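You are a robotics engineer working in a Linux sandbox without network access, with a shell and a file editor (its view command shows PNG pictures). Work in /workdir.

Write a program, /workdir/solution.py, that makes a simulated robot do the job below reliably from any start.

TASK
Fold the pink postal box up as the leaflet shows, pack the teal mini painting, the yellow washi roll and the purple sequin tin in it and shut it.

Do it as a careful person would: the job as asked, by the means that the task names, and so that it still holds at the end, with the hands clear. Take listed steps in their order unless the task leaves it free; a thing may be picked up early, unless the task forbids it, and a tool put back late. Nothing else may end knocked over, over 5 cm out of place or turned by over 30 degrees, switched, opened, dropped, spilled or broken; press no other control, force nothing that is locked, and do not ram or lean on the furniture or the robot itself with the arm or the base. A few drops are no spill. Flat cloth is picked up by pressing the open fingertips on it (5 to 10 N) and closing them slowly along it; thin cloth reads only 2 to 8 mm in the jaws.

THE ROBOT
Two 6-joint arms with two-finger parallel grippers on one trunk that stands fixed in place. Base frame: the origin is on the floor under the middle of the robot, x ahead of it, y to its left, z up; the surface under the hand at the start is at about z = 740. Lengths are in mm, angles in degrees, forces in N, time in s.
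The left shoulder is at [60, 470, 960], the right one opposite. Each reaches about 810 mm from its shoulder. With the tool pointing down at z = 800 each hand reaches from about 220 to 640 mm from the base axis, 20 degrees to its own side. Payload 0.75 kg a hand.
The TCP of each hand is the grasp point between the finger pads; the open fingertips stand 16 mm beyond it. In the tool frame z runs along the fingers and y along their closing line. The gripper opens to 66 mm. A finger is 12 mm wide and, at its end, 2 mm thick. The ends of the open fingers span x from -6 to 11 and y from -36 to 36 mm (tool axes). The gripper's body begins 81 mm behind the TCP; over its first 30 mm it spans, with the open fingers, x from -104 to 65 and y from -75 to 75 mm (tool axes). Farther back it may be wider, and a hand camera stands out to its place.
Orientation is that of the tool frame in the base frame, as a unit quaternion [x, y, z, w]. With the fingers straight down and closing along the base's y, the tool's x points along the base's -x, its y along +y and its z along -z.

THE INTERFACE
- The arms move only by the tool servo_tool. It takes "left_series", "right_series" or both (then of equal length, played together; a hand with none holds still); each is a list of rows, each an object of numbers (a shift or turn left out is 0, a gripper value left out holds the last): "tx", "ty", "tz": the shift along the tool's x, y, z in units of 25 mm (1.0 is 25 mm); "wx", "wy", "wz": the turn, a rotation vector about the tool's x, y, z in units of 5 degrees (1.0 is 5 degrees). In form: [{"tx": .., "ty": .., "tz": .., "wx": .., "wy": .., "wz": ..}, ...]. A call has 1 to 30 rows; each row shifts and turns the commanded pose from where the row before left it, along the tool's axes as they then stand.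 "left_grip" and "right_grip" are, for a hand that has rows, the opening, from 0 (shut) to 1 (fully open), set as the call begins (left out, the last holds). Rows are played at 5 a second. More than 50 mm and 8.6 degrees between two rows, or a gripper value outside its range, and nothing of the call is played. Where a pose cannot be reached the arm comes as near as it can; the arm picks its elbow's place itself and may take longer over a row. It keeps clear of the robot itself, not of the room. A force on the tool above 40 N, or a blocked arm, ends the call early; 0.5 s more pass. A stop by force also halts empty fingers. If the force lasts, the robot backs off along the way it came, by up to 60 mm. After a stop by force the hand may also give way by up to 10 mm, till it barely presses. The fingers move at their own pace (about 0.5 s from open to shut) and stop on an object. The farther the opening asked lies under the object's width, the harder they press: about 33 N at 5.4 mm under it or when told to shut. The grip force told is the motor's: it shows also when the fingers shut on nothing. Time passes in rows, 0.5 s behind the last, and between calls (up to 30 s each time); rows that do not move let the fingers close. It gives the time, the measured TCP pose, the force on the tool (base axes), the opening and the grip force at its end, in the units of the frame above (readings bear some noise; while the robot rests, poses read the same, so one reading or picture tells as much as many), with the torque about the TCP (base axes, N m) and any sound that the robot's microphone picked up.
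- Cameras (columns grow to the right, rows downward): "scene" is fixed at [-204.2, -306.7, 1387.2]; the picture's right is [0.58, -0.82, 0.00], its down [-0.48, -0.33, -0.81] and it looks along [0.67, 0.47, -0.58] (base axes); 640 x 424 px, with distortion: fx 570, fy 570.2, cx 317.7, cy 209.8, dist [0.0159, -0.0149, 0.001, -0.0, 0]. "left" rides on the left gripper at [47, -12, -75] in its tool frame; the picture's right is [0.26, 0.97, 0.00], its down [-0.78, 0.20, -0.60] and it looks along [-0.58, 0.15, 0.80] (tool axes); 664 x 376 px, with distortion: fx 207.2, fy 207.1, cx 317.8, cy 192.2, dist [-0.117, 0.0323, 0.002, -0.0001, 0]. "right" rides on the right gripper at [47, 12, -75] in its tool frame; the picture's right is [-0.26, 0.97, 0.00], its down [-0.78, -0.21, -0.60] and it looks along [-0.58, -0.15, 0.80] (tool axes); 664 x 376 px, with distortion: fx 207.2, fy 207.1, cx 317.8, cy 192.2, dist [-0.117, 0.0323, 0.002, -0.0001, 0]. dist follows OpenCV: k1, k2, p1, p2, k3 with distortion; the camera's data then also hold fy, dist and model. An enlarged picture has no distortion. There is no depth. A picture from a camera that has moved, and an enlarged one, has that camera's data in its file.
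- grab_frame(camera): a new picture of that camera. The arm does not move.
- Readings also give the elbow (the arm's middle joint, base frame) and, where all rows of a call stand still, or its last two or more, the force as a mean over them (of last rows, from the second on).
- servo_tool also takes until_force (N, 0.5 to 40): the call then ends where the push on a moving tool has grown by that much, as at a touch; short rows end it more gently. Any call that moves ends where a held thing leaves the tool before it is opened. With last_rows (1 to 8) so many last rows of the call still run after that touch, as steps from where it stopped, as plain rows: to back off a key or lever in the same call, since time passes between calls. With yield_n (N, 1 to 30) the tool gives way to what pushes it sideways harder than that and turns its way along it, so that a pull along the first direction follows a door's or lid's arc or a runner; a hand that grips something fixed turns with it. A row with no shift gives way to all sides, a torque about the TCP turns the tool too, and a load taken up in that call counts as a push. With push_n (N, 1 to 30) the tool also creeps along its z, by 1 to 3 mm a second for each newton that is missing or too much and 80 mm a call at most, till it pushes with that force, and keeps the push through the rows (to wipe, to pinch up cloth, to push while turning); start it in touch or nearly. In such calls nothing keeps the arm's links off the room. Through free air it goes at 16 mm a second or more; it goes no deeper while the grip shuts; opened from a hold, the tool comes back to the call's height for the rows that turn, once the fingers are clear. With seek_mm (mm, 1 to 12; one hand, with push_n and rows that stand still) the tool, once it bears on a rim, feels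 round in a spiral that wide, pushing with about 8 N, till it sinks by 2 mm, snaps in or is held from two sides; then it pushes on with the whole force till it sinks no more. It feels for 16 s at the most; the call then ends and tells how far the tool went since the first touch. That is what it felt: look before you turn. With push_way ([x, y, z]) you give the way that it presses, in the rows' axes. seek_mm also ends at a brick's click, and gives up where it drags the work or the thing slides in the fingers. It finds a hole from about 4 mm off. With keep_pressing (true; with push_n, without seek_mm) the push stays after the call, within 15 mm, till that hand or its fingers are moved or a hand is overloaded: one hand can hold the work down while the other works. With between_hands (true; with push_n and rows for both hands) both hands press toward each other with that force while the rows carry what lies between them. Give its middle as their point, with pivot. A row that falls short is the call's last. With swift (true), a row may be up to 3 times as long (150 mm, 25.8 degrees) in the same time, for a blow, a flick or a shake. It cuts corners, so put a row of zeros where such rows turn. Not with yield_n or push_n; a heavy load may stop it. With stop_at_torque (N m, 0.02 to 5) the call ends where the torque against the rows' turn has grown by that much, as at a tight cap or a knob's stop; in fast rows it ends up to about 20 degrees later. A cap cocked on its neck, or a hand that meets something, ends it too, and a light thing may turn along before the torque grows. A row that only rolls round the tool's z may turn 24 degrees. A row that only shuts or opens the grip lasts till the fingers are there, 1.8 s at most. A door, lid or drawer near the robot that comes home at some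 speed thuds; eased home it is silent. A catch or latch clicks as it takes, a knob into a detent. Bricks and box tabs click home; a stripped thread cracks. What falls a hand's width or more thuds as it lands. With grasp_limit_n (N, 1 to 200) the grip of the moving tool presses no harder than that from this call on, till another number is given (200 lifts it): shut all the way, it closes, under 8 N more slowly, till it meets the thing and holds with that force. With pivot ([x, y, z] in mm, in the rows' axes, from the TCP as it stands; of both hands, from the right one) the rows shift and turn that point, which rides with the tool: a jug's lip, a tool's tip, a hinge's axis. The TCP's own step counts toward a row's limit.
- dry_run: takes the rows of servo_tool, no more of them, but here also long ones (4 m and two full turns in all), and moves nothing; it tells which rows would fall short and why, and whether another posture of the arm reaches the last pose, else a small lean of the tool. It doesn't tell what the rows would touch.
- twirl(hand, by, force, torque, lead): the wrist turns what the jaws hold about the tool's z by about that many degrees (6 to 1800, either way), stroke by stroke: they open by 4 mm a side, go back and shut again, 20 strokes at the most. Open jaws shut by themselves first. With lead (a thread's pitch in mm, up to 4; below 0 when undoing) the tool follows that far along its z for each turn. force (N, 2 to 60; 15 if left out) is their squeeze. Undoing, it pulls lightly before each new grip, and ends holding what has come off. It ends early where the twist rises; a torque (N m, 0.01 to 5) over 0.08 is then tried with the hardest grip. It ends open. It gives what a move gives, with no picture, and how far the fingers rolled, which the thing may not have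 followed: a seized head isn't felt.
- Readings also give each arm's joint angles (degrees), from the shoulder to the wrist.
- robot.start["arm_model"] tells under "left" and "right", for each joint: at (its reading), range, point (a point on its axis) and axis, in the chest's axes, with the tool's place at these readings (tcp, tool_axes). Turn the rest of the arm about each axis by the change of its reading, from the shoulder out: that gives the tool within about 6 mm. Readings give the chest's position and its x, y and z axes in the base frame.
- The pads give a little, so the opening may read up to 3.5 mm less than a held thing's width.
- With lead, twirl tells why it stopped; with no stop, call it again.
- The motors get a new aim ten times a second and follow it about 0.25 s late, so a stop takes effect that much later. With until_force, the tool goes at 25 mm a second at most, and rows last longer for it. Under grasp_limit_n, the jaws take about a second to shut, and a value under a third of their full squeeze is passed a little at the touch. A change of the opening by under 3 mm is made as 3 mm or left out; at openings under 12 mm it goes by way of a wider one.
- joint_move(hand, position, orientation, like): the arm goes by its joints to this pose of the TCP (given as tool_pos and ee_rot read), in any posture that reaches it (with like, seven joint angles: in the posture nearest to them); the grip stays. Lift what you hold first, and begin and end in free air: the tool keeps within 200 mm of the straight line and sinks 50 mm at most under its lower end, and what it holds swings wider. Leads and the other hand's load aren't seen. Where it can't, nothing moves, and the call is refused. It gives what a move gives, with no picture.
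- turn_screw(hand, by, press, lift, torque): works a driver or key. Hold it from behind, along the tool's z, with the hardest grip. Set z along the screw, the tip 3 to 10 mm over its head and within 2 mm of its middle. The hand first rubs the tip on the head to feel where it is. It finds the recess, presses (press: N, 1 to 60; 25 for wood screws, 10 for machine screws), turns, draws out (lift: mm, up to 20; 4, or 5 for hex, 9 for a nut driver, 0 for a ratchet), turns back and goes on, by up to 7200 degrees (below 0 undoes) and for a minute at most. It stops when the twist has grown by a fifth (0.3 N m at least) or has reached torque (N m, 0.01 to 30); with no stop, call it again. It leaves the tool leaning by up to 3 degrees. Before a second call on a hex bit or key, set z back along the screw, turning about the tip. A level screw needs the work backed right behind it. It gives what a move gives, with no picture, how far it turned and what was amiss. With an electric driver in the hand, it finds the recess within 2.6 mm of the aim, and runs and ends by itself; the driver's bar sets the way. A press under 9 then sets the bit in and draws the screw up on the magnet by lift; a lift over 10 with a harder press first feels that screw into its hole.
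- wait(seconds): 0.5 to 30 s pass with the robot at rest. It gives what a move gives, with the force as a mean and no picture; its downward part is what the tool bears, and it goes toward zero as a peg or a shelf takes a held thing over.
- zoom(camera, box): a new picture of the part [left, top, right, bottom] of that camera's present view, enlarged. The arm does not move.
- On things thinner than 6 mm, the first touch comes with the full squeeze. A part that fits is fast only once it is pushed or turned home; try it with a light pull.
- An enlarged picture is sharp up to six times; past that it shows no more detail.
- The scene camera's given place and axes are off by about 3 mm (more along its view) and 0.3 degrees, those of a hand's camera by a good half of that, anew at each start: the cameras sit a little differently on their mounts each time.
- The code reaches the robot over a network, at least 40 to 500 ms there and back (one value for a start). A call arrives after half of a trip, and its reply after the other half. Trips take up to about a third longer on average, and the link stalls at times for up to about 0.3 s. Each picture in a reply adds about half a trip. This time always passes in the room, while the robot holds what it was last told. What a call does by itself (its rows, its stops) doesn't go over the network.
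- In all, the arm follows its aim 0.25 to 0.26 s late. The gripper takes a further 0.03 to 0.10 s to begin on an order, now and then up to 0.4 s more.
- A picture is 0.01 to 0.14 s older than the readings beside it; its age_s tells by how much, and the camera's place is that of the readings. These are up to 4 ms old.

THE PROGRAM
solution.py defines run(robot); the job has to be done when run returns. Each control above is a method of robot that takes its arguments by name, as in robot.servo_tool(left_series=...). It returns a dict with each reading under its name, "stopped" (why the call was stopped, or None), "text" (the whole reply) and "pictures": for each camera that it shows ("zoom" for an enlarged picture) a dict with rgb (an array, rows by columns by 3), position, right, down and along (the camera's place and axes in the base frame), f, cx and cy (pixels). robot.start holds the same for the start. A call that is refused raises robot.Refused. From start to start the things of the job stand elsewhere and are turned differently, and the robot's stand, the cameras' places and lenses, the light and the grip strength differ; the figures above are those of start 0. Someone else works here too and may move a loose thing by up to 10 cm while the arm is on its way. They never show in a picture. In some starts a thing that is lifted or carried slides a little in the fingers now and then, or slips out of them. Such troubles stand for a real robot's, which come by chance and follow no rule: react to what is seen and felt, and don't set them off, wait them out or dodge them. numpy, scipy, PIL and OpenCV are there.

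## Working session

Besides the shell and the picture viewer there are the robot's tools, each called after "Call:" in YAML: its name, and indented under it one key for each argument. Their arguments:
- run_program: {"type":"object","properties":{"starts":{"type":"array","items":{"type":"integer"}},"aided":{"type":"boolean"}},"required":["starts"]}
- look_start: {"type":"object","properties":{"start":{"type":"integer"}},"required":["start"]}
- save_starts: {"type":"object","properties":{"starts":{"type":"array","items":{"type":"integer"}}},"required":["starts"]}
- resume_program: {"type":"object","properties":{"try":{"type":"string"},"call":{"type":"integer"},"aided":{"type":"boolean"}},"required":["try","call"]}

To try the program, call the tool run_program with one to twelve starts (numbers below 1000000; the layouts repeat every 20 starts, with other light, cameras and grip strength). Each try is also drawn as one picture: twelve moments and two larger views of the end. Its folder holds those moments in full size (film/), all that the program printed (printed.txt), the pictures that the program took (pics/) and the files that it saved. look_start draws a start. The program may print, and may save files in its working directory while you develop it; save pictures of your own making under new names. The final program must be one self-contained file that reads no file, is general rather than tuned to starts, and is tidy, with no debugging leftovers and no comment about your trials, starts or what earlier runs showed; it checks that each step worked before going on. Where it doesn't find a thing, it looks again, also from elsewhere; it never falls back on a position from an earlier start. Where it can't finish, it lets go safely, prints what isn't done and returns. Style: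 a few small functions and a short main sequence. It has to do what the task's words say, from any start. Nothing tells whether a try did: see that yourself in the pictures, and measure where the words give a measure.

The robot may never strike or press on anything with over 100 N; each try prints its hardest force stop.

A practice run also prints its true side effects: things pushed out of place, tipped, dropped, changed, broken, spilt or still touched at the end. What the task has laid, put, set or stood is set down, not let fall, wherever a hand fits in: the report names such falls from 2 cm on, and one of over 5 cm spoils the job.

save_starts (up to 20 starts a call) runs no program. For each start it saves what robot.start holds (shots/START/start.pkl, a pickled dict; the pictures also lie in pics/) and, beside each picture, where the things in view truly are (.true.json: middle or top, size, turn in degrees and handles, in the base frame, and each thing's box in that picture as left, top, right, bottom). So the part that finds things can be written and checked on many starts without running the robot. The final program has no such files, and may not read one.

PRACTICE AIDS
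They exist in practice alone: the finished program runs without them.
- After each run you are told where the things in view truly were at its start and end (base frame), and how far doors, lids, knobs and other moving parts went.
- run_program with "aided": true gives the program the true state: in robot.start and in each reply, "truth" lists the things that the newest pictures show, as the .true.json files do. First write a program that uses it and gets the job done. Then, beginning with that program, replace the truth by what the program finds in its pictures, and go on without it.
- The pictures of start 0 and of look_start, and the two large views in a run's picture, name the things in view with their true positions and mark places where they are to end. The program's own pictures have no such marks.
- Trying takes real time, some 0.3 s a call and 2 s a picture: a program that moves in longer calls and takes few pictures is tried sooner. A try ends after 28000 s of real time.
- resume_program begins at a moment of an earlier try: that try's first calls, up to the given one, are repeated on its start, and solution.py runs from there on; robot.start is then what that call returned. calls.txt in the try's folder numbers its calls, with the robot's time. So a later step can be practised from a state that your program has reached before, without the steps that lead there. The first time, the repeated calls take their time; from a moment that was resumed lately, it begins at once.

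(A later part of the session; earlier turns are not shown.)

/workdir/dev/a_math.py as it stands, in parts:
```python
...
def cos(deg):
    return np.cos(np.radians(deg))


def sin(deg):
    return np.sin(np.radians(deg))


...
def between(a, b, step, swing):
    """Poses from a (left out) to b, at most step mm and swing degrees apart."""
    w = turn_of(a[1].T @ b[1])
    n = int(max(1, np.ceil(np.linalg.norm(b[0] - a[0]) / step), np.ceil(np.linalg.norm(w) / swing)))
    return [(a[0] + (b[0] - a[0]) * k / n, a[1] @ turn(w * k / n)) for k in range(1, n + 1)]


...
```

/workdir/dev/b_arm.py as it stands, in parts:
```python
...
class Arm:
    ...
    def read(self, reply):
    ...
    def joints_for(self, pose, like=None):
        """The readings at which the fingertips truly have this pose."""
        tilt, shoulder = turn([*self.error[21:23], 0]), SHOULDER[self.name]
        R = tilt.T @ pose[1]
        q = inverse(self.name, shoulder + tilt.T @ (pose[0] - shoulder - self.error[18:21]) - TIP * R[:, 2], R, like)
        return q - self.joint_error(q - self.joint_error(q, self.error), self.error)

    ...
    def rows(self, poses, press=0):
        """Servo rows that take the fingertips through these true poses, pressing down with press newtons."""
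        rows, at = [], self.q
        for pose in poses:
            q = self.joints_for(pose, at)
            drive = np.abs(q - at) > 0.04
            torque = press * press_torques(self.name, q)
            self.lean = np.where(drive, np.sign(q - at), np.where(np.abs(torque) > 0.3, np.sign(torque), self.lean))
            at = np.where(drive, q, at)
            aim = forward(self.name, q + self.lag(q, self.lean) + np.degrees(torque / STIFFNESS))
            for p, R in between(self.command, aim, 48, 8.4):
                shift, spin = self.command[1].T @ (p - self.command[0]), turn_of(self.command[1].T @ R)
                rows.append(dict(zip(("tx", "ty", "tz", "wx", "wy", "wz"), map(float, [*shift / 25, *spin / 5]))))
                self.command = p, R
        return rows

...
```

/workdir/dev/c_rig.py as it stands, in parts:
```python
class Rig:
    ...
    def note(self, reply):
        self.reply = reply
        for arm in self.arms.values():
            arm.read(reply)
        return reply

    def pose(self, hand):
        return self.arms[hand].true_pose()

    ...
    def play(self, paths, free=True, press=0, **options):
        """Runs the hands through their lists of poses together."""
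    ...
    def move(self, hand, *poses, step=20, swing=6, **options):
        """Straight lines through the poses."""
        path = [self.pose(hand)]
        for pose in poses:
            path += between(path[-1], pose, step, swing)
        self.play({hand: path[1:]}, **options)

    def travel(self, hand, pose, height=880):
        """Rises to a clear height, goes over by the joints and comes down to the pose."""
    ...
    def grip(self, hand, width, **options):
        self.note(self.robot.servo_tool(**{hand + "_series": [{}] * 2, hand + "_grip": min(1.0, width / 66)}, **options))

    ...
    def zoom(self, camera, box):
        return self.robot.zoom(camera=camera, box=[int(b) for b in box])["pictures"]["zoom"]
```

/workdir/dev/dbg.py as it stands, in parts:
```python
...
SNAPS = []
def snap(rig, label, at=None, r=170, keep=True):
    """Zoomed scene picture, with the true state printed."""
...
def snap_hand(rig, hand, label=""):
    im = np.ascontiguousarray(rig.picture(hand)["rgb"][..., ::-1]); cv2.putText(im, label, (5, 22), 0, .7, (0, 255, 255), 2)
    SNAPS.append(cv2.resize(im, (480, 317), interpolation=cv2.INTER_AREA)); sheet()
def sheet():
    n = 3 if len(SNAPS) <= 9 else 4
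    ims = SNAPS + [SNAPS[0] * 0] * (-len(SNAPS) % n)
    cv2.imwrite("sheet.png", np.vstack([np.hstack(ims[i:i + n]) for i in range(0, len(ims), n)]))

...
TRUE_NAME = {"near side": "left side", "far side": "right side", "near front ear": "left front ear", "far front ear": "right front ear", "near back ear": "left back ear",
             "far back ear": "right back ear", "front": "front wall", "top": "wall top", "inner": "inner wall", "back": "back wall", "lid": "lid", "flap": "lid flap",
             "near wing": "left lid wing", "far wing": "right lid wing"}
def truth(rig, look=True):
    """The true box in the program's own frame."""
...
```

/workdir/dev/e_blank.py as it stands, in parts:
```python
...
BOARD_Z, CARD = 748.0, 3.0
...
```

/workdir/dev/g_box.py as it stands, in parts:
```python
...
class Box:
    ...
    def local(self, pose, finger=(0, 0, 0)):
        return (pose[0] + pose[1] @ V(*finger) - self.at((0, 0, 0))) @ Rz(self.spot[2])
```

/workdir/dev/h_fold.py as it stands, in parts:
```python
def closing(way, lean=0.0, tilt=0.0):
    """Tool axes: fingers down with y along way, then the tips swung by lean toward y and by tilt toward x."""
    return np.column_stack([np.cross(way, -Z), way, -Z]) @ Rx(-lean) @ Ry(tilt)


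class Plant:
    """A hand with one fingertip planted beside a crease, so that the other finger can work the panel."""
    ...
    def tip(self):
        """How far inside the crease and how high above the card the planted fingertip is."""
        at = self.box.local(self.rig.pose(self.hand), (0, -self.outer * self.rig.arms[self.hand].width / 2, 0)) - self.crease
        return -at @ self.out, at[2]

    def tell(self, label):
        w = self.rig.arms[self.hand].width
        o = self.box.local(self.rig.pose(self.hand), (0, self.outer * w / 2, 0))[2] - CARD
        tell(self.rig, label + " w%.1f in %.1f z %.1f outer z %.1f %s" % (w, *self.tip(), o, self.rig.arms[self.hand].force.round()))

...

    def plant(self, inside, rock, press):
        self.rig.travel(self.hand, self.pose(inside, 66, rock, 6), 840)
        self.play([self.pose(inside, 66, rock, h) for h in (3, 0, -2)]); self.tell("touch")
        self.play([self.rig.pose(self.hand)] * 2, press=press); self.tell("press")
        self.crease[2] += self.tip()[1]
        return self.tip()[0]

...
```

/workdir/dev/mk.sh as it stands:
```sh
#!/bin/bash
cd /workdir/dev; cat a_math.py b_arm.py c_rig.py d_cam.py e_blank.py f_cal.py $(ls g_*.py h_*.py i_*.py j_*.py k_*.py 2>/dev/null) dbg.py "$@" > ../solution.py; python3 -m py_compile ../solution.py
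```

Call:
resume_program:
  try: "025_start8"
  call: 43
  aided: true

```text
start 8: the program ran to its end; ended at 141 s after 32 calls; force stops 0; side effects: order box lid is still touched; picture: runs/029_start8/film.png
truly, at the start (base frame, mm): pink postal box middle [405.0, 254.0, 749.0], turned 0.0 degrees; teal mini painting middle [356.0, -155.0, 756.0], turned -39.0 degrees; pink postal box inside top [405.0, 256.0, 751.0], turned 0.0 degrees; yellow washi roll middle [383.0, -64.0, 756.0], turned -38.0 degrees; purple sequin tin middle [522.0, -116.0, 756.0], turned -164.0 degrees; pink postal box left side middle [299.0, 254.0, 749.0], turned to -0.0 degrees (shut 90.0, open 0.0); parcel project board middle [390.0, 261.0, 744.0], turned -90.0 degrees; pink postal box left front ear middle [300.0, 161.0, 749.0], turned to -0.0 degrees (shut 90.0, open 0.0); pink postal box front wall middle [406.0, 153.0, 749.0], turned to -0.0 degrees (shut 90.0, open 0.0); pink postal box wall top middle [406.0, 114.0, 749.0], turned to 0.0 degrees (shut 90.0, open 0.0); pink postal box inner wall middle [407.0, 76.0, 749.0], turned to 0.0 degrees (shut 90.0, open 0.0); pink postal box left back ear middle [298.0, 346.0, 749.0], turned to 0.0 degrees (shut 90.0, open 0.0); pink postal box back wall middle [405.0, 356.0, 749.0], turned to -0.0 degrees (shut 90.0, open 0.0); pink postal box right side middle [512.0, 255.0, 749.0], turned to -0.0 degrees (shut 90.0, open 0.0); pink postal box right front ear middle [513.0, 163.0, 749.0], turned to -0.0 degrees (shut 90.0, open 0.0); pink postal box right back ear middle [511.0, 348.0, 749.0], turned to 0.0 degrees (shut 90.0, open 0.0)
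truly, at the end (base frame, mm): pink postal box middle [394.0, 255.0, 782.0], turned 1.0 degrees; teal mini painting middle [356.0, -155.0, 756.0], turned -39.0 degrees; pink postal box inside top [394.0, 257.0, 784.0], turned 1.0 degrees; yellow washi roll middle [383.0, -64.0, 756.0], turned -38.0 degrees; purple sequin tin middle [522.0, -116.0, 756.0], turned -164.0 degrees; pink postal box left lid wing middle [301.0, 455.0, 806.0], turned to 27.0 degrees (shut 90.0, open 0.0); pink postal box lid middle [391.0, 453.0, 799.0], turned to -5.7 degrees (shut 90.0, open 0.0); pink postal box lid flap middle [390.0, 544.0, 800.0], turned to 0.1 degrees (shut 90.0, open 0.0); pink postal box left back ear middle [289.0, 344.0, 804.0], turned to 0.0 degrees (shut 90.0, open 0.0); pink postal box back wall middle [392.0, 356.0, 795.0], turned to -2.2 degrees (shut 90.0, open 0.0); pink postal box right lid wing middle [483.0, 457.0, 804.0], turned to 0.0 degrees (shut 90.0, open 0.0); pink postal box right back ear middle [499.0, 349.0, 801.0], turned to 0.1 degrees (shut 90.0, open 0.0); pink postal box left side middle [290.0, 252.0, 791.0], turned to 24.9 degrees (shut 90.0, open 0.0); parcel project board middle [391.0, 261.0, 744.0], turned -90.0 degrees; pink postal box right side middle [501.0, 257.0, 788.0], turned to 0.0 degrees (shut 90.0, open 0.0); pink postal box left front ear middle [292.0, 160.0, 778.0], turned to 0.0 degrees (shut 90.0, open 0.0)
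truly, parts that move: pink postal box left side turns from 90 (shut) to 0 (open) degrees: -0 at the start, -0 to 56 on the way, 24.9 at the end; pink postal box left front ear turns from 90 (shut) to 0 (open) degrees: -0 at the start, -0 to -0 on the way, 0 at the end; pink postal box front wall turns from 90 (shut) to 0 (open) degrees: -0 at the start, -0 to -0 on the way, 0 at the end; pink postal box wall top turns from 90 (shut) to 0 (open) degrees: 0 at the start, 0 to 0 on the way, 0 at the end; pink postal box inner wall turns from 90 (shut) to 0 (open) degrees: 0 at the start, 0 to 0 on the way, 0 at the end; pink postal box left back ear turns from 90 (shut) to 0 (open) degrees: 0 at the start, 0 to 0 on the way, 0 at the end; pink postal box back wall turns from 90 (shut) to 0 (open) degrees: -0 at the start, -2.2 to 0.1 on the way, -2.2 at the end; pink postal box right side turns from 90 (shut) to 0 (open) degrees: -0 at the start, -0 to -0 on the way, 0 at the end
[45] touch w65.9 in -8.0 z -0.7 outer z -2.1 [-14.   4.   7.] | 405 254 749 y0 t0 | 
[46] press w65.9 in -8.4 z -1.0 outer z -2.4 [15. -6. 20.] | 405 254 749 y0 t0 | 
[47] shut w59.9 in -8.5 z 0.2 outer z -2.9 [ 0. -1. 16.] | 405 254 749 y0 t0 | 
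[48] rock w47.1 in -9.5 z 0.2 outer z 8.0 [ 4. -4. 14.] | 406 254 749 y0 t0 | 
[49] rock w36.5 in -11.2 z 0.1 outer z 5.6 [-7. -3. 23.] | 407 255 749 y0 t0 | 
[51] rest | 407 255 749 y0 t0 | 
[53] touch w65.5 in -6.3 z -0.8 outer z -2.9 [ 2.  0. 12.] | 407 255 749 y0 t0 | 
[54] press w65.5 in -6.1 z -0.9 outer z -3.4 [ 1. -0. 19.] | 407 255 749 y0 t0 | 
[55] shut w64.4 in -6.1 z 0.3 outer z -2.6 [-1.  1. 19.] | 407 254 749 y0 t0 | 
[56] rock w64.2 in -6.0 z 1.5 outer z 13.9 [-12.   8.  19.] | 407 254 749 y0 t0 | Ln=14
[57] rock w64.0 in -3.5 z 4.3 outer z 55.4 [-15.   8.  26.] | 407 254 749 y0 t0 | Ln=56
[59] rest | 405 255 749 y0 t0 | Ln=25
[61] touch w65.9 in 3.3 z -0.6 outer z -2.7 [ 1.  0. 10.] | 405 255 749 y0 t0 | Ln=25
[62] press w65.7 in 3.3 z -0.9 outer z -2.8 [11. -0. 21.] | 405 255 749 y0 t0 | Ln=25
[63] shut w62.9 in 3.2 z -0.2 outer z -2.6 [12. -1. 20.] | 405 255 749 y0 t0 | Ln=25
[64] rock w44.5 in 1.4 z 0.1 outer z 7.7 [ 0. -1. 12.] | 405 255 749 y1 t0 | Ln=25
[65] rock w24.1 in -3.7 z -0.2 outer z 3.0 [-8.  1. 24.] | 406 255 749 y0 t0 | Ln=25
[67] rest | 404 255 749 y1 t0 | Ln=25
[69] touch w65.9 in 2.8 z -0.5 outer z -2.2 [-12.  -1.  13.] | 404 255 749 y1 t0 | Ln=25
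[70] press w65.9 in 3.0 z -0.5 outer z -2.4 [ 3. -1. 16.] | 404 255 749 y1 t0 | Ln=25
[71] shut w65.7 in 3.0 z 0.1 outer z -2.1 [ 2. -0. 16.] | 404 255 749 y1 t0 | Ln=25
[72] rock w65.2 in 3.1 z -0.1 outer z 13.2 [-15.  -0.  18.] | 404 255 749 y1 t0 | Ln=25 wn=15
[73] rock w61.4 in 3.0 z 1.6 outer z 51.2 [-15.  -1.  19.] | 404 255 749 y1 t0 | Ln=25 wn=60
[75] rest | 394 255 782 y1 t9 | Ln=25 B=-2 Lid=-6 wn=27
END call 75 real 61 s
```

```bash
cd /workdir/runs/029_start8; ls pics | tail -12; ls film; ls pics | wc -l
```

```text
056_scene.json
056_scene.png
066_scene.json
066_scene.png
076_scene.json
076_scene.png
086_scene.json
086_scene.png
095_scene.json
095_scene.png
00_79s.png
01_79s.png
02_86s.png
03_96s.png
04_101s.png
05_109s.png
06_111s.png
07_117s.png
08_125s.png
09_134s.png
10_141s.png
11_141s.png
10
```

View /workdir/runs/029_start8/film.png

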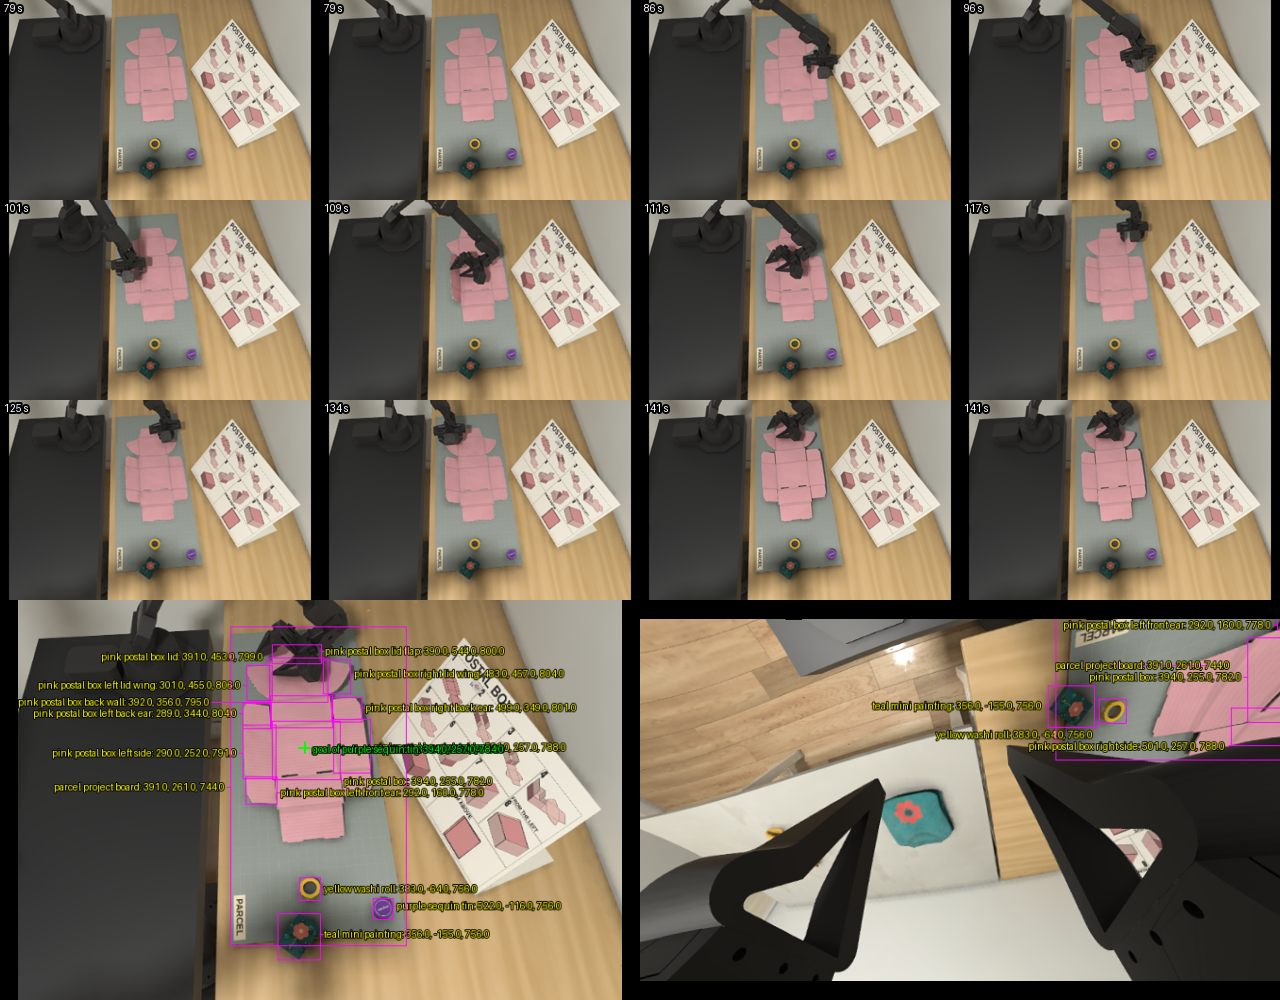

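```bash
cd /workdir/dev; cat > e22.py <<'E'
FROM=("029_start8",75)
def trial(rig):
    snap(rig,"stuck",at=(-70,210,30),r=70); snap_hand(rig,"left")
    z=rig.zoom("left",(200,90,470,240)); SNAPS.append(cv2.resize(z["rgb"][...,::-1],(480,317))); sheet()
    print(rig.reply["text"])
    rig.note(rig.robot.wait(seconds=3)); tell(rig,"wait")
E
./mk.sh e22.py
```

```text
(no output)
```

Call:
resume_program:
  try: "029_start8"
  call: 75
  aided: true

```text
start 8: the program ran to its end; ended at 142 s after 4 calls; force stops 0; side effects: order box lid is still touched; picture: runs/030_start8/film.png
truly, at the start (base frame, mm): pink postal box middle [405.0, 254.0, 749.0], turned 0.0 degrees; teal mini painting middle [356.0, -155.0, 756.0], turned -39.0 degrees; pink postal box inside top [405.0, 256.0, 751.0], turned 0.0 degrees; yellow washi roll middle [383.0, -64.0, 756.0], turned -38.0 degrees; purple sequin tin middle [522.0, -116.0, 756.0], turned -164.0 degrees; pink postal box left side middle [299.0, 254.0, 749.0], turned to -0.0 degrees (shut 90.0, open 0.0); parcel project board middle [390.0, 261.0, 744.0], turned -90.0 degrees; pink postal box left front ear middle [300.0, 161.0, 749.0], turned to -0.0 degrees (shut 90.0, open 0.0); pink postal box front wall middle [406.0, 153.0, 749.0], turned to -0.0 degrees (shut 90.0, open 0.0); pink postal box wall top middle [406.0, 114.0, 749.0], turned to 0.0 degrees (shut 90.0, open 0.0); pink postal box inner wall middle [407.0, 76.0, 749.0], turned to 0.0 degrees (shut 90.0, open 0.0); pink postal box left back ear middle [298.0, 346.0, 749.0], turned to 0.0 degrees (shut 90.0, open 0.0); pink postal box back wall middle [405.0, 356.0, 749.0], turned to -0.0 degrees (shut 90.0, open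 0.0); pink postal box right side middle [512.0, 255.0, 749.0], turned to -0.0 degrees (shut 90.0, open 0.0); pink postal box right front ear middle [513.0, 163.0, 749.0], turned to -0.0 degrees (shut 90.0, open 0.0); pink postal box right back ear middle [511.0, 348.0, 749.0], turned to 0.0 degrees (shut 90.0, open 0.0)
truly, at the end (base frame, mm): pink postal box middle [394.0, 255.0, 782.0], turned 1.0 degrees; teal mini painting middle [356.0, -155.0, 756.0], turned -39.0 degrees; pink postal box inside top [394.0, 257.0, 784.0], turned 1.0 degrees; yellow washi roll middle [383.0, -64.0, 756.0], turned -38.0 degrees; purple sequin tin middle [522.0, -116.0, 756.0], turned -164.0 degrees; pink postal box left lid wing middle [301.0, 455.0, 806.0], turned to 27.0 degrees (shut 90.0, open 0.0); pink postal box lid middle [391.0, 453.0, 799.0], turned to -5.7 degrees (shut 90.0, open 0.0); pink postal box lid flap middle [390.0, 544.0, 800.0], turned to 0.1 degrees (shut 90.0, open 0.0); pink postal box left back ear middle [289.0, 344.0, 805.0], turned to 0.0 degrees (shut 90.0, open 0.0); pink postal box back wall middle [392.0, 356.0, 795.0], turned to -2.2 degrees (shut 90.0, open 0.0); pink postal box right lid wing middle [483.0, 457.0, 804.0], turned to 0.0 degrees (shut 90.0, open 0.0); pink postal box right back ear middle [499.0, 349.0, 801.0], turned to 0.1 degrees (shut 90.0, open 0.0); pink postal box left side middle [290.0, 252.0, 791.0], turned to 24.9 degrees (shut 90.0, open 0.0); parcel project board middle [391.0, 261.0, 744.0], turned -90.0 degrees; pink postal box right side middle [501.0, 257.0, 788.0], turned to 0.0 degrees (shut 90.0, open 0.0); pink postal box left front ear middle [293.0, 160.0, 778.0], turned to 0.0 degrees (shut 90.0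, open 0.0)
truly, parts that move: pink postal box left side turns from 90 (shut) to 0 (open) degrees: -0 at the start, -0 to 56 on the way, 24.9 at the end; pink postal box left front ear turns from 90 (shut) to 0 (open) degrees: -0 at the start, -0 to -0 on the way, 0 at the end; pink postal box front wall turns from 90 (shut) to 0 (open) degrees: -0 at the start, -0 to -0 on the way, 0 at the end; pink postal box wall top turns from 90 (shut) to 0 (open) degrees: 0 at the start, 0 to 0 on the way, 0 at the end; pink postal box inner wall turns from 90 (shut) to 0 (open) degrees: 0 at the start, 0 to 0 on the way, 0 at the end; pink postal box left back ear turns from 90 (shut) to 0 (open) degrees: 0 at the start, 0 to 0 on the way, 0 at the end; pink postal box back wall turns from 90 (shut) to 0 (open) degrees: -0 at the start, -2.2 to 0.1 on the way, -2.2 at the end; pink postal box right side turns from 90 (shut) to 0 (open) degrees: -0 at the start, -0 to -0 on the way, 0 at the end
[77] stuck | 394 255 782 y1 t9 | Ln=25 B=-2 Lid=-6 wn=27
Traceback (most recent call last):
  File "solution.py", line 699, in run
    try: trial(rig)
         ~~~~~^^^^^
  File "solution.py", line 761, in trial
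    print(rig.reply["text"])
          ^^^^^^^^^
AttributeError: 'Rig' object has no attribute 'reply'

END call 79 real 67 s
```

View /workdir/runs/030_start8/sheet.png

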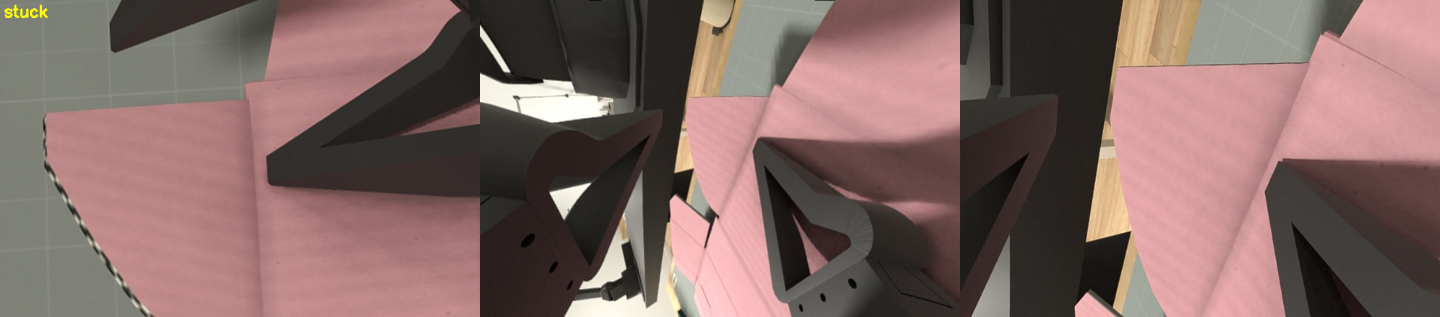

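```bash
cd /workdir/dev; cat > e22.py <<'E'
FROM=("029_start8",75)
def trial(rig):
    p=Plant(rig,"left","near wing",220,X); p.crease[2]-=.5
    def st(l): print(l,rig.robot.T["lid"]["centre"],np.round(p.tip(),1),rig.arms["left"].force.round()); return rig.robot.T["lid"]["centre"][2]>752
    i=p.tip()[0]
    for a0,a in((55,55),(55,40),(40,25),(25,10),(10,2)):
        p.play([p.pose(i,66,b,15) for b in np.linspace(a0,a,5)])
        if not st("back %d"%a): break
    else: return
    p.play([p.pose(i+10,66,a,60)]); rig.box=truth(rig); p=Plant(rig,"left","near wing",220,X); p.crease[2]-=.5
    for rock in(30,45,55):
        for N in(4,10,16):
            rig.move("left",p.pose(75,66,10,20),p.pose(75,66,10,3)); p.play([p.pose(75,66,10,0)]*2+[p.pose(75,66,b,2*sin(b)) for b in np.linspace(10,rock,8)],press=N); st("  press")
            p.play([p.pose(75,66,rock,h) for h in(5,15,25)])
            if st("rock %d N %d"%(rock,N)): break
E
./mk.sh e22.py
```

```text
(no output)
```

Call:
resume_program:
  try: "029_start8"
  call: 75
  aided: true

```text
start 8: the program ran to its end; ended at 191 s after 28 calls; force stops 0; side effects: order box lid is still touched; order box right dust is still touched; picture: runs/031_start8/film.png
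truly, at the start (base frame, mm): pink postal box middle [405.0, 254.0, 749.0], turned 0.0 degrees; teal mini painting middle [356.0, -155.0, 756.0], turned -39.0 degrees; pink postal box inside top [405.0, 256.0, 751.0], turned 0.0 degrees; yellow washi roll middle [383.0, -64.0, 756.0], turned -38.0 degrees; purple sequin tin middle [522.0, -116.0, 756.0], turned -164.0 degrees; pink postal box left side middle [299.0, 254.0, 749.0], turned to -0.0 degrees (shut 90.0, open 0.0); parcel project board middle [390.0, 261.0, 744.0], turned -90.0 degrees; pink postal box left front ear middle [300.0, 161.0, 749.0], turned to -0.0 degrees (shut 90.0, open 0.0); pink postal box front wall middle [406.0, 153.0, 749.0], turned to -0.0 degrees (shut 90.0, open 0.0); pink postal box wall top middle [406.0, 114.0, 749.0], turned to 0.0 degrees (shut 90.0, open 0.0); pink postal box inner wall middle [407.0, 76.0, 749.0], turned to 0.0 degrees (shut 90.0, open 0.0); pink postal box left back ear middle [298.0, 346.0, 749.0], turned to 0.0 degrees (shut 90.0, open 0.0); pink postal box back wall middle [405.0, 356.0, 749.0], turned to -0.0 degrees (shut 90.0, open 0.0); pink postal box right side middle [512.0, 255.0, 749.0], turned to -0.0 degrees (shut 90.0, open 0.0); pink postal box right front ear middle [513.0, 163.0, 749.0], turned to -0.0 degrees (shut 90.0, open 0.0); pink postal box right back ear middle [511.0, 348.0, 749.0], turned to 0.0 degrees (shut 90.0, open 0.0)
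truly, at the end (base frame, mm): pink postal box middle [398.0, 254.0, 764.0], turned 0.0 degrees; teal mini painting middle [356.0, -155.0, 756.0], turned -39.0 degrees; pink postal box inside top [398.0, 256.0, 765.0], turned 0.0 degrees; yellow washi roll middle [383.0, -64.0, 756.0], turned -38.0 degrees; purple sequin tin middle [522.0, -116.0, 756.0], turned -164.0 degrees; pink postal box lid middle [396.0, 452.0, 766.0], turned to -0.5 degrees (shut 90.0, open 0.0); pink postal box lid flap middle [395.0, 544.0, 767.0], turned to 0.4 degrees (shut 90.0, open 0.0); pink postal box right lid wing middle [487.0, 456.0, 782.0], turned to 0.0 degrees (shut 90.0, open 0.0); pink postal box left lid wing middle [307.0, 455.0, 762.0], turned to 27.3 degrees (shut 90.0, open 0.0); pink postal box back wall middle [397.0, 356.0, 765.0], turned to 0.0 degrees (shut 90.0, open 0.0); pink postal box right back ear middle [502.0, 348.0, 783.0], turned to 0.3 degrees (shut 90.0, open 0.0); pink postal box left back ear middle [293.0, 346.0, 763.0], turned to 0.1 degrees (shut 90.0, open 0.0); parcel project board middle [391.0, 261.0, 744.0], turned -90.0 degrees; pink postal box right side middle [503.0, 255.0, 782.0], turned to 0.0 degrees (shut 90.0, open 0.0); pink postal box left side middle [294.0, 253.0, 761.0], turned to 25.7 degrees (shut 90.0, open 0.0); pink postal box front wall middle [399.0, 152.0, 762.0], turned to 0.1 degrees (shut 90.0, open 0.0)
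truly, parts that move: pink postal box left side turns from 90 (shut) to 0 (open) degrees: -0 at the start, -0 to 29.7 on the way, 25.7 at the end; pink postal box left front ear turns from 90 (shut) to 0 (open) degrees: -0 at the start, -0 to 1.3 on the way, 1.1 at the end; pink postal box front wall turns from 90 (shut) to 0 (open) degrees: -0 at the start, -0.1 to 0.1 on the way, 0.1 at the end; pink postal box wall top turns from 90 (shut) to 0 (open) degrees: 0 at the start, 0 to 0 on the way, 0 at the end; pink postal box inner wall turns from 90 (shut) to 0 (open) degrees: 0 at the start, 0 to 0 on the way, 0 at the end; pink postal box left back ear turns from 90 (shut) to 0 (open) degrees: 0 at the start, 0 to 0.1 on the way, 0.1 at the end; pink postal box back wall turns from 90 (shut) to 0 (open) degrees: -0 at the start, -2.2 to 0.2 on the way, 0 at the end; pink postal box right side turns from 90 (shut) to 0 (open) degrees: -0 at the start, -0.5 to -0 on the way, 0 at the end
back 55 [393.0, 452.0, 767.0] [ 3.9 15. ] [-12.  -1.   5.]
back 40 [390.0, 453.0, 782.0] [ 3.2 13.5] [13.  0. -7.]
back 25 [384.0, 453.0, 796.0] [ 3.3 14. ] [12.  0. -7.]
back 10 [379.0, 453.0, 804.0] [ 3.4 14.8] [12. -1. -6.]
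back 2 [396.0, 452.0, 750.0] [ 4.3 15.2] [12. -1. -6.]
  press [397.0, 452.0, 749.0] [73.6  0.8] [-16.   0.  10.]
rock 30 N 4 [397.0, 452.0, 749.0] [74.2 21.7] [-4. -0. -8.]
  press [396.0, 452.0, 749.0] [75.1  0.7] [-12.  -1.  13.]
rock 30 N 10 [396.0, 452.0, 749.0] [73.7 22.6] [-4. -1. -7.]
  press [396.0, 452.0, 749.0] [75.   0.1] [-13.  -1.  21.]
rock 30 N 16 [396.0, 452.0, 749.0] [73.6 21.5] [-3. -1. -9.]
  press [396.0, 452.0, 749.0] [73.6  1.4] [-17.   0.  11.]
rock 45 N 4 [396.0, 452.0, 749.0] [72.9 20.2] [16. -0. -7.]
  press [396.0, 452.0, 749.0] [74.1  0.6] [-15.   1.  16.]
rock 45 N 10 [396.0, 452.0, 766.0] [73.4 19.6] [16. -1. -8.]
  press [398.0, 452.0, 749.0] [73.7  1.8] [-19.  -2.  12.]
rock 55 N 4 [398.0, 452.0, 749.0] [72.1 18.9] [16.  0. -9.]
  press [398.0, 452.0, 749.0] [73.8  0.9] [-18.  -1.  18.]
rock 55 N 10 [396.0, 452.0, 766.0] [71.6 18.9] [18. -0. -9.]
END call 103 real 48 s
```

```bash
cd /workdir/dev; python3 - <<'E'
s=open('b_arm.py').read()
s=s.replace('''        for pose in poses:
            q = self.joints_for(pose, at)''','''        for pose, force in zip(poses, np.broadcast_to(press, len(poses))):
            q = self.joints_for(pose, at)''').replace("torque = press *","torque = force *")
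open('b_arm.py','w').write(s)
s=open('h_fold.py').read()
s=s[:s.index("    def plant")]+'''    def outer_height(self):
        return self.box.local(self.rig.pose(self.hand), (0, self.outer * 33, 0))[2] - self.crease[2]

    def rock(self, inside, width, first, last, step=4.5):
        angles = np.linspace(first, last, int(abs(last - first) / step) + 2)[1:]
        self.play([self.pose(inside, width, a, 2 * sin(a)) for a in angles], press=np.interp(angles, (22, 38), (10, 3)))

    def lift(self, angle=55, squeeze=5):
        inside = 66 - self.length - 3
        self.rig.travel(self.hand, self.pose(inside, 66, 1.5, 6), 840)
        self.play([self.pose(inside, 66, 1.5, h) for h in (3, 1, 0, -1)], press=[0, 0, 2, 5]); self.tell("inner")
        self.crease[2] += self.tip()[1]
        self.play([self.pose(inside, 66, a, h) for a, h in ((-1, 5), (-4, 8), (-8, 10), (-8, 8), (-8, 6), (-8, 4))], press=[0, 0, 0, 0, 2, 4]); self.tell("outer")
        lean = np.degrees((self.outer_height() + 0.6) / 66); print("lean", lean)
        self.play([self.pose(inside, 66, a, h) for a, h in ((-6, 7), (lean, 4), (lean, 2), (lean, 0), (lean, 0))], press=[0, 0, 0, 4, 10]); self.tell("press")
        inside = self.tip()[0]
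        self.play([self.pose(inside, 63.5, lean)] * 3, 0, grasp_limit_n=squeeze, press=10); self.tell("shut")
        self.rock(inside, 63.5, lean, lean + 5, 0.6); self.tell("rock")
        if self.rig.robot.T[TRUE_NAME[self.name]]["now"] < 1: angle = lean + 5
        self.rock(inside, 63.5, lean + 5, angle); self.tell("rock")
        self.play([self.pose(inside, 66, angle, 2)] * 3 + [self.pose(inside - 2, 66, angle, 8), self.pose(inside - 10, 66, angle, 50)], 66, grasp_limit_n=200)

    def pinch(self, angle):
        self.rig.travel(self.hand, self.pose(1, 66, 2, 6), 840); self.tell("over")
        self.play([self.pose(1, 66, 2, h) for h in (3, 0, 0)], press=[0, 4, 8]); self.tell("press")
        for w in (58, 48, 36, 24, 12, 0):
            self.play([self.pose(2, max(w, 3), 10)] * 2, w, press=8); self.tell("shut")
        self.rock(1.5, 3, 10, angle - 90); self.tell("rock")
        self.rock(1.5, 3, angle - 90, 0); self.tell("rock")
        self.play([self.pose(1.5, 3, 0, 2)] * 2 + [self.pose(1.5 - 6, 3, 0, h) for h in (10, 30, 60, 90)], 50)
'''
open('h_fold.py','w').write(s)
E
cat > e21.py <<'E'
FROM=("025_start8",43)
def trial(rig):
    for name,along,way in(("far side",20,X),("near side",20,X)):
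        p=Plant(rig,"left",name,along,way); p.lift(); rig.box=truth(rig); tell(rig,"rest")
        if rig.box.angles[name]<10: snap_hand(rig,"left"); return
        p=Plant(rig,"left",name,along,way); p.pinch(125); rig.box=truth(rig); tell(rig,"rest")
E
./mk.sh e21.py
```

```text
(no output)
```

Call:
resume_program:
  try: "025_start8"
  call: 43
  aided: true

```text
start 8: the program ran to its end; ended at 100 s after 10 calls; force stops 0; side effects: none; picture: runs/032_start8/film.png
truly, at the start (base frame, mm): pink postal box middle [405.0, 254.0, 749.0], turned 0.0 degrees; teal mini painting middle [356.0, -155.0, 756.0], turned -39.0 degrees; pink postal box inside top [405.0, 256.0, 751.0], turned 0.0 degrees; yellow washi roll middle [383.0, -64.0, 756.0], turned -38.0 degrees; purple sequin tin middle [522.0, -116.0, 756.0], turned -164.0 degrees; pink postal box left side middle [299.0, 254.0, 749.0], turned to -0.0 degrees (shut 90.0, open 0.0); parcel project board middle [390.0, 261.0, 744.0], turned -90.0 degrees; pink postal box left front ear middle [300.0, 161.0, 749.0], turned to -0.0 degrees (shut 90.0, open 0.0); pink postal box front wall middle [406.0, 153.0, 749.0], turned to -0.0 degrees (shut 90.0, open 0.0); pink postal box wall top middle [406.0, 114.0, 749.0], turned to 0.0 degrees (shut 90.0, open 0.0); pink postal box inner wall middle [407.0, 76.0, 749.0], turned to 0.0 degrees (shut 90.0, open 0.0); pink postal box left back ear middle [298.0, 346.0, 749.0], turned to 0.0 degrees (shut 90.0, open 0.0); pink postal box back wall middle [405.0, 356.0, 749.0], turned to -0.0 degrees (shut 90.0, open 0.0); pink postal box right side middle [512.0, 255.0, 749.0], turned to -0.0 degrees (shut 90.0, open 0.0); pink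 postal box right front ear middle [513.0, 163.0, 749.0], turned to -0.0 degrees (shut 90.0, open 0.0); pink postal box right back ear middle [511.0, 348.0, 749.0], turned to 0.0 degrees (shut 90.0, open 0.0)
truly, at the end (base frame, mm): pink postal box middle [405.0, 255.0, 749.0], turned 1.0 degrees; teal mini painting middle [356.0, -155.0, 756.0], turned -39.0 degrees; yellow washi roll middle [383.0, -64.0, 756.0], turned -38.0 degrees; purple sequin tin middle [522.0, -116.0, 756.0], turned -164.0 degrees; pink postal box right side middle [512.0, 256.0, 751.0], turned to 3.2 degrees (shut 90.0, open 0.0); pink postal box right back ear middle [511.0, 349.0, 751.0], turned to 0.0 degrees (shut 90.0, open 0.0); pink postal box right front ear middle [513.0, 163.0, 751.0], turned to 0.0 degrees (shut 90.0, open 0.0); parcel project board middle [390.0, 261.0, 744.0], turned -90.0 degrees; pink postal box back wall middle [404.0, 356.0, 750.0], turned to 0.0 degrees (shut 90.0, open 0.0); pink postal box front wall middle [406.0, 153.0, 750.0], turned to 0.0 degrees (shut 90.0, open 0.0); pink postal box wall top middle [407.0, 115.0, 750.0], turned to -0.0 degrees (shut 90.0, open 0.0); pink postal box right lid wing middle [495.0, 457.0, 750.0], turned to 0.1 degrees (shut 90.0, open 0.0); pink postal box left side middle [299.0, 254.0, 749.0], turned to -0.0 degrees (shut 90.0, open 0.0); pink postal box lid middle [403.0, 453.0, 750.0], turned to -0.0 degrees (shut 90.0, open 0.0); pink postal box left back ear middle [298.0, 346.0, 750.0], turned to 0.0 degrees (shut 90.0, open 0.0); pink postal box inner wall middle [407.0, 77.0, 750.0], turned to -0.0 degrees (shut 90.0, open 0.0)
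truly, parts that move: pink postal box left side turns from 90 (shut) to 0 (open) degrees: -0 at the start, -0 to -0 on the way, -0 at the end; pink postal box left front ear turns from 90 (shut) to 0 (open) degrees: -0 at the start, -0 to -0 on the way, -0 at the end; pink postal box front wall turns from 90 (shut) to 0 (open) degrees: -0 at the start, -0 to -0 on the way, 0 at the end; pink postal box wall top turns from 90 (shut) to 0 (open) degrees: 0 at the start, 0 to 0 on the way, -0 at the end; pink postal box inner wall turns from 90 (shut) to 0 (open) degrees: 0 at the start, 0 to 0 on the way, -0 at the end; pink postal box left back ear turns from 90 (shut) to 0 (open) degrees: 0 at the start, 0 to 0 on the way, 0 at the end; pink postal box back wall turns from 90 (shut) to 0 (open) degrees: -0 at the start, -0 to -0 on the way, 0 at the end; pink postal box right side turns from 90 (shut) to 0 (open) degrees: -0 at the start, -0 to 5.2 on the way, 3.2 at the end
[45] inner w65.9 in -4.0 z -0.9 outer z 0.4 [ 8. -4. 16.] | 405 254 749 y0 t0 | 
[46] outer w65.4 in -7.8 z 5.7 outer z -3.8 [ 5. -2. 12.] | 405 254 749 y0 t0 | 
lean -2.0280748841206724
[47] press w65.9 in -6.1 z -0.2 outer z -3.2 [14. -6. 20.] | 405 255 749 y0 t0 | 
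[48] shut w62.1 in -5.9 z -0.0 outer z -3.1 [ 8. -3. 15.] | 405 254 749 y0 t0 | 
[49] rock w62.1 in -6.2 z 0.7 outer z 3.5 [15. -5. 11.] | 405 254 749 y1 t0 | Rf=5
[50] rock w28.7 in -10.0 z 9.0 outer z 31.3 [ 4. -2.  4.] | 405 255 749 y1 t0 | Rf=3
[52] rest | 405 255 749 y1 t0 | Rf=3
END call 53 real 22 s
```

```bash
cd /workdir/dev; cat > e23.py <<'E'
FROM=("025_start8",43)
def trial(rig):
    box=rig.box; R=closing(X); a=rig.arms["left"]
    rig.grip("left",0)
    rig.travel("left",box.pose((0,150,10),R),800)
    y=150
    for N in(4,10,16):
        for d in(40,-40):
            rig.play({"left":[box.pose((0,y+s,2.2),R) for s in np.linspace(0,d,12)]},free=False,press=N); y+=d; tell(rig,"N%d"%N,"left")
    rig.move("left",box.pose((0,y,20),R)); rig.grip("left",66); rig.box=truth(rig)
    p=Plant(rig,"left","flap",0,Y); rig.travel("left",p.pose(2,66,-1.8,6),800)
    p.play([p.pose(2,66,-1.8,h) for h in(3,0,-.7,-.7)],press=[0,0,4,10]); p.tell("press")
    for F in(3,5,7,9,12,15):
        p.play([p.pose(2,63.5,-1.8,-.7)]*5,0,press=10,grasp_limit_n=F); p.tell("F%d %.1f"%(F,rig.reply["left_grip_force"]))
E
./mk.sh e23.py
```

```text
(no output)
```

Call:
resume_program:
  try: "025_start8"
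  call: 43
  aided: true

```text
start 8: the program ran to its end; ended at 125 s after 19 calls; force stops 0; side effects: order box lid is still touched; order box flap is still touched; picture: runs/033_start8/film.png
truly, at the start (base frame, mm): pink postal box middle [405.0, 254.0, 749.0], turned 0.0 degrees; teal mini painting middle [356.0, -155.0, 756.0], turned -39.0 degrees; pink postal box inside top [405.0, 256.0, 751.0], turned 0.0 degrees; yellow washi roll middle [383.0, -64.0, 756.0], turned -38.0 degrees; purple sequin tin middle [522.0, -116.0, 756.0], turned -164.0 degrees; pink postal box left side middle [299.0, 254.0, 749.0], turned to -0.0 degrees (shut 90.0, open 0.0); parcel project board middle [390.0, 261.0, 744.0], turned -90.0 degrees; pink postal box left front ear middle [300.0, 161.0, 749.0], turned to -0.0 degrees (shut 90.0, open 0.0); pink postal box front wall middle [406.0, 153.0, 749.0], turned to -0.0 degrees (shut 90.0, open 0.0); pink postal box wall top middle [406.0, 114.0, 749.0], turned to 0.0 degrees (shut 90.0, open 0.0); pink postal box inner wall middle [407.0, 76.0, 749.0], turned to 0.0 degrees (shut 90.0, open 0.0); pink postal box left back ear middle [298.0, 346.0, 749.0], turned to 0.0 degrees (shut 90.0, open 0.0); pink postal box back wall middle [405.0, 356.0, 749.0], turned to -0.0 degrees (shut 90.0, open 0.0); pink postal box right side middle [512.0, 255.0, 749.0], turned to -0.0 degrees (shut 90.0, open 0.0); pink postal box right front ear middle [513.0, 163.0, 749.0], turned to -0.0 degrees (shut 90.0, open 0.0); pink postal box right back ear middle [511.0, 348.0, 749.0], turned to 0.0 degrees (shut 90.0, open 0.0)
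truly, at the end (base frame, mm): pink postal box middle [409.0, 242.0, 749.0], turned 1.0 degrees; teal mini painting middle [356.0, -155.0, 756.0], turned -39.0 degrees; pink postal box inside top [409.0, 244.0, 751.0], turned 1.0 degrees; yellow washi roll middle [383.0, -64.0, 756.0], turned -38.0 degrees; purple sequin tin middle [522.0, -116.0, 756.0], turned -164.0 degrees; pink postal box lid flap middle [403.0, 532.0, 749.0], turned to 0.2 degrees (shut 90.0, open 0.0); pink postal box lid middle [405.0, 441.0, 749.0], turned to -0.0 degrees (shut 90.0, open 0.0); pink postal box right lid wing middle [497.0, 445.0, 749.0], turned to 0.1 degrees (shut 90.0, open 0.0); pink postal box left lid wing middle [313.0, 442.0, 749.0], turned to 0.1 degrees (shut 90.0, open 0.0); pink postal box back wall middle [407.0, 344.0, 749.0], turned to 0.0 degrees (shut 90.0, open 0.0); pink postal box right back ear middle [513.0, 337.0, 749.0], turned to 0.0 degrees (shut 90.0, open 0.0); pink postal box left back ear middle [300.0, 333.0, 749.0], turned to 0.0 degrees (shut 90.0, open 0.0); parcel project board middle [390.0, 261.0, 744.0], turned -90.0 degrees; pink postal box right side middle [515.0, 244.0, 749.0], turned to 0.0 degrees (shut 90.0, open 0.0); pink postal box left side middle [302.0, 240.0, 749.0], turned to 0.0 degrees (shut 90.0, open 0.0); pink postal box front wall middle [411.0, 140.0, 749.0], turned to -0.0 degrees (shut 90.0, open 0.0)
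truly, parts that move: pink postal box left side turns from 90 (shut) to 0 (open) degrees: -0 at the start, -0 to -0 on the way, 0 at the end; pink postal box left front ear turns from 90 (shut) to 0 (open) degrees: -0 at the start, -0 to -0 on the way, -0 at the end; pink postal box front wall turns from 90 (shut) to 0 (open) degrees: -0 at the start, -0 to -0 on the way, -0 at the end; pink postal box wall top turns from 90 (shut) to 0 (open) degrees: 0 at the start, 0 to 0 on the way, 0 at the end; pink postal box inner wall turns from 90 (shut) to 0 (open) degrees: 0 at the start, 0 to 0 on the way, 0 at the end; pink postal box left back ear turns from 90 (shut) to 0 (open) degrees: 0 at the start, 0 to 0 on the way, 0 at the end; pink postal box back wall turns from 90 (shut) to 0 (open) degrees: -0 at the start, -0 to -0 on the way, 0 at the end; pink postal box right side turns from 90 (shut) to 0 (open) degrees: -0 at the start, -0 to -0 on the way, 0 at the end
[46] N4 | 406 261 749 y0 t0 |  [  1.7 179.    2.3] [ -1. -10.  13.]
[47] N4 | 407 253 749 y0 t0 |  [  0.7 159.8   2.3] [-8. 11. 13.]
[48] N10 | 407 258 749 y0 t0 |  [  0.9 177.1   2.2] [  5. -14.  20.]
[49] N10 | 408 245 749 y1 t0 |  [  0.3 165.4   2.4] [-12.  18.  20.]
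[50] N16 | 408 249 749 y1 t0 |  [  0.2 173.9   2.3] [  3. -16.  24.]
[51] N16 | 408 244 749 y1 t0 |  [ -0.2 168.6   2.5] [-14.  21.  28.]
[56] press w65.4 in 2.1 z -0.7 outer z -3.0 [ 3.  3. 20.] | 408 242 749 y1 t0 | 
[57] F3 3.9 w62.5 in 1.7 z -1.1 outer z -2.7 [ 2.  2. 23.] | 408 242 749 y1 t0 | 
[58] F5 3.5 w62.5 in 1.9 z -0.8 outer z -3.1 [ 5.  2. 20.] | 408 242 749 y1 t0 | 
[59] F7 5.8 w62.5 in 1.8 z -1.0 outer z -3.0 [-0.  1. 23.] | 408 242 749 y1 t0 | 
[60] F9 9.9 w62.3 in 1.9 z -0.9 outer z -2.8 [ 1.  2. 17.] | 408 242 749 y1 t0 | 
[61] F12 9.9 w62.3 in 1.8 z -1.0 outer z -3.1 [ 8.  3. 23.] | 409 242 749 y1 t0 | 
[62] F15 16.4 w62.3 in 1.9 z -0.9 outer z -2.9 [ 2.  2. 19.] | 409 242 749 y1 t0 | 
END call 62 real 60 s
```

```bash
cd /workdir/dev; python3 - <<'E'
s=open('h_fold.py').read()
s=s.replace("def lift(self, angle=55, squeeze=5)","def lift(self, angle=55, squeeze=10)").replace("self.rock(inside, 63.5, lean, lean + 5, 0.6)","self.rock(inside, 63.5, lean, lean + 5, 1.5)")
s=s[:s.index("    def pinch")]+'''    def held(self, radius, angle, rock, width=CARD):
        """The pose with the outer fingertip on the panel's outer face, at this distance from the crease."""
        point = (self.crease - CARD / 2 * Z + radius * (cos(angle) * self.out + sin(angle) * Z)
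                 + CARD / 2 * (sin(angle) * self.out - cos(angle) * Z))
        return self.box.pose(point, closing(self.way, rock * self.outer), (0, self.outer * width / 2, 0))

    def pinch(self):
        rest = self.box.angles[self.name]
        inside = 66 - self.length * cos(rest) - 6
        self.rig.travel(self.hand, self.pose(inside, 66, 0, 4), 840); self.tell("over")
        self.radius = self.length * (1 - sin(rest)) + 5
        self.play([self.pose(inside + 2, 66, 0, 3)] * 4, 0, grasp_limit_n=14); self.tell("shut")
        self.play(between(self.pose(inside + 2, 66, 0, 3), self.held(self.radius, 90, 0), 5, 5)); self.tell("up")

    def overfold(self, angle):
        r = self.radius
        self.play([self.held(r, a, a - 90) for a in np.linspace(90, 125, 8)], grasp_limit_n=200); self.tell("rock")
        for w, a in ((12, 25), (26, 15), (40, 5)):
            self.play([self.held(r - 2, 128, a, w)] * 2, w); self.tell("open")
        self.play([self.held(r - 2, a, 0, 40) for a in np.linspace(128, angle, int((angle - 128) / 5) + 2)]); self.tell("push")
        self.play([self.held(r, a, 0, 40) for a in np.linspace(angle, 80, 10)] + [self.held(r + 15, 70, 0, 40), self.held(r + 50, 75, 0, 40)])
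'''
open('h_fold.py','w').write(s)
E
cat > e21.py <<'E'
FROM=("025_start8",43)
def trial(rig):
    for name,along,way,goal in(("far side",20,X,140),("near side",20,X,140),("far wing",220,X,178)):
        p=Plant(rig,"left",name,along,way); p.lift(); rig.box=truth(rig); tell(rig,"rest")
        if rig.box.angles[name]<10: snap_hand(rig,"left"); return
        p=Plant(rig,"left",name,along,way); p.pinch()
        if rig.robot.T[TRUE_NAME[name]]["now"]<70: snap_hand(rig,"left"); snap(rig,"x"); return
        p.overfold(goal); rig.box=truth(rig); tell(rig,"rest")
E
./mk.sh e21.py
```

```text
(no output)
```

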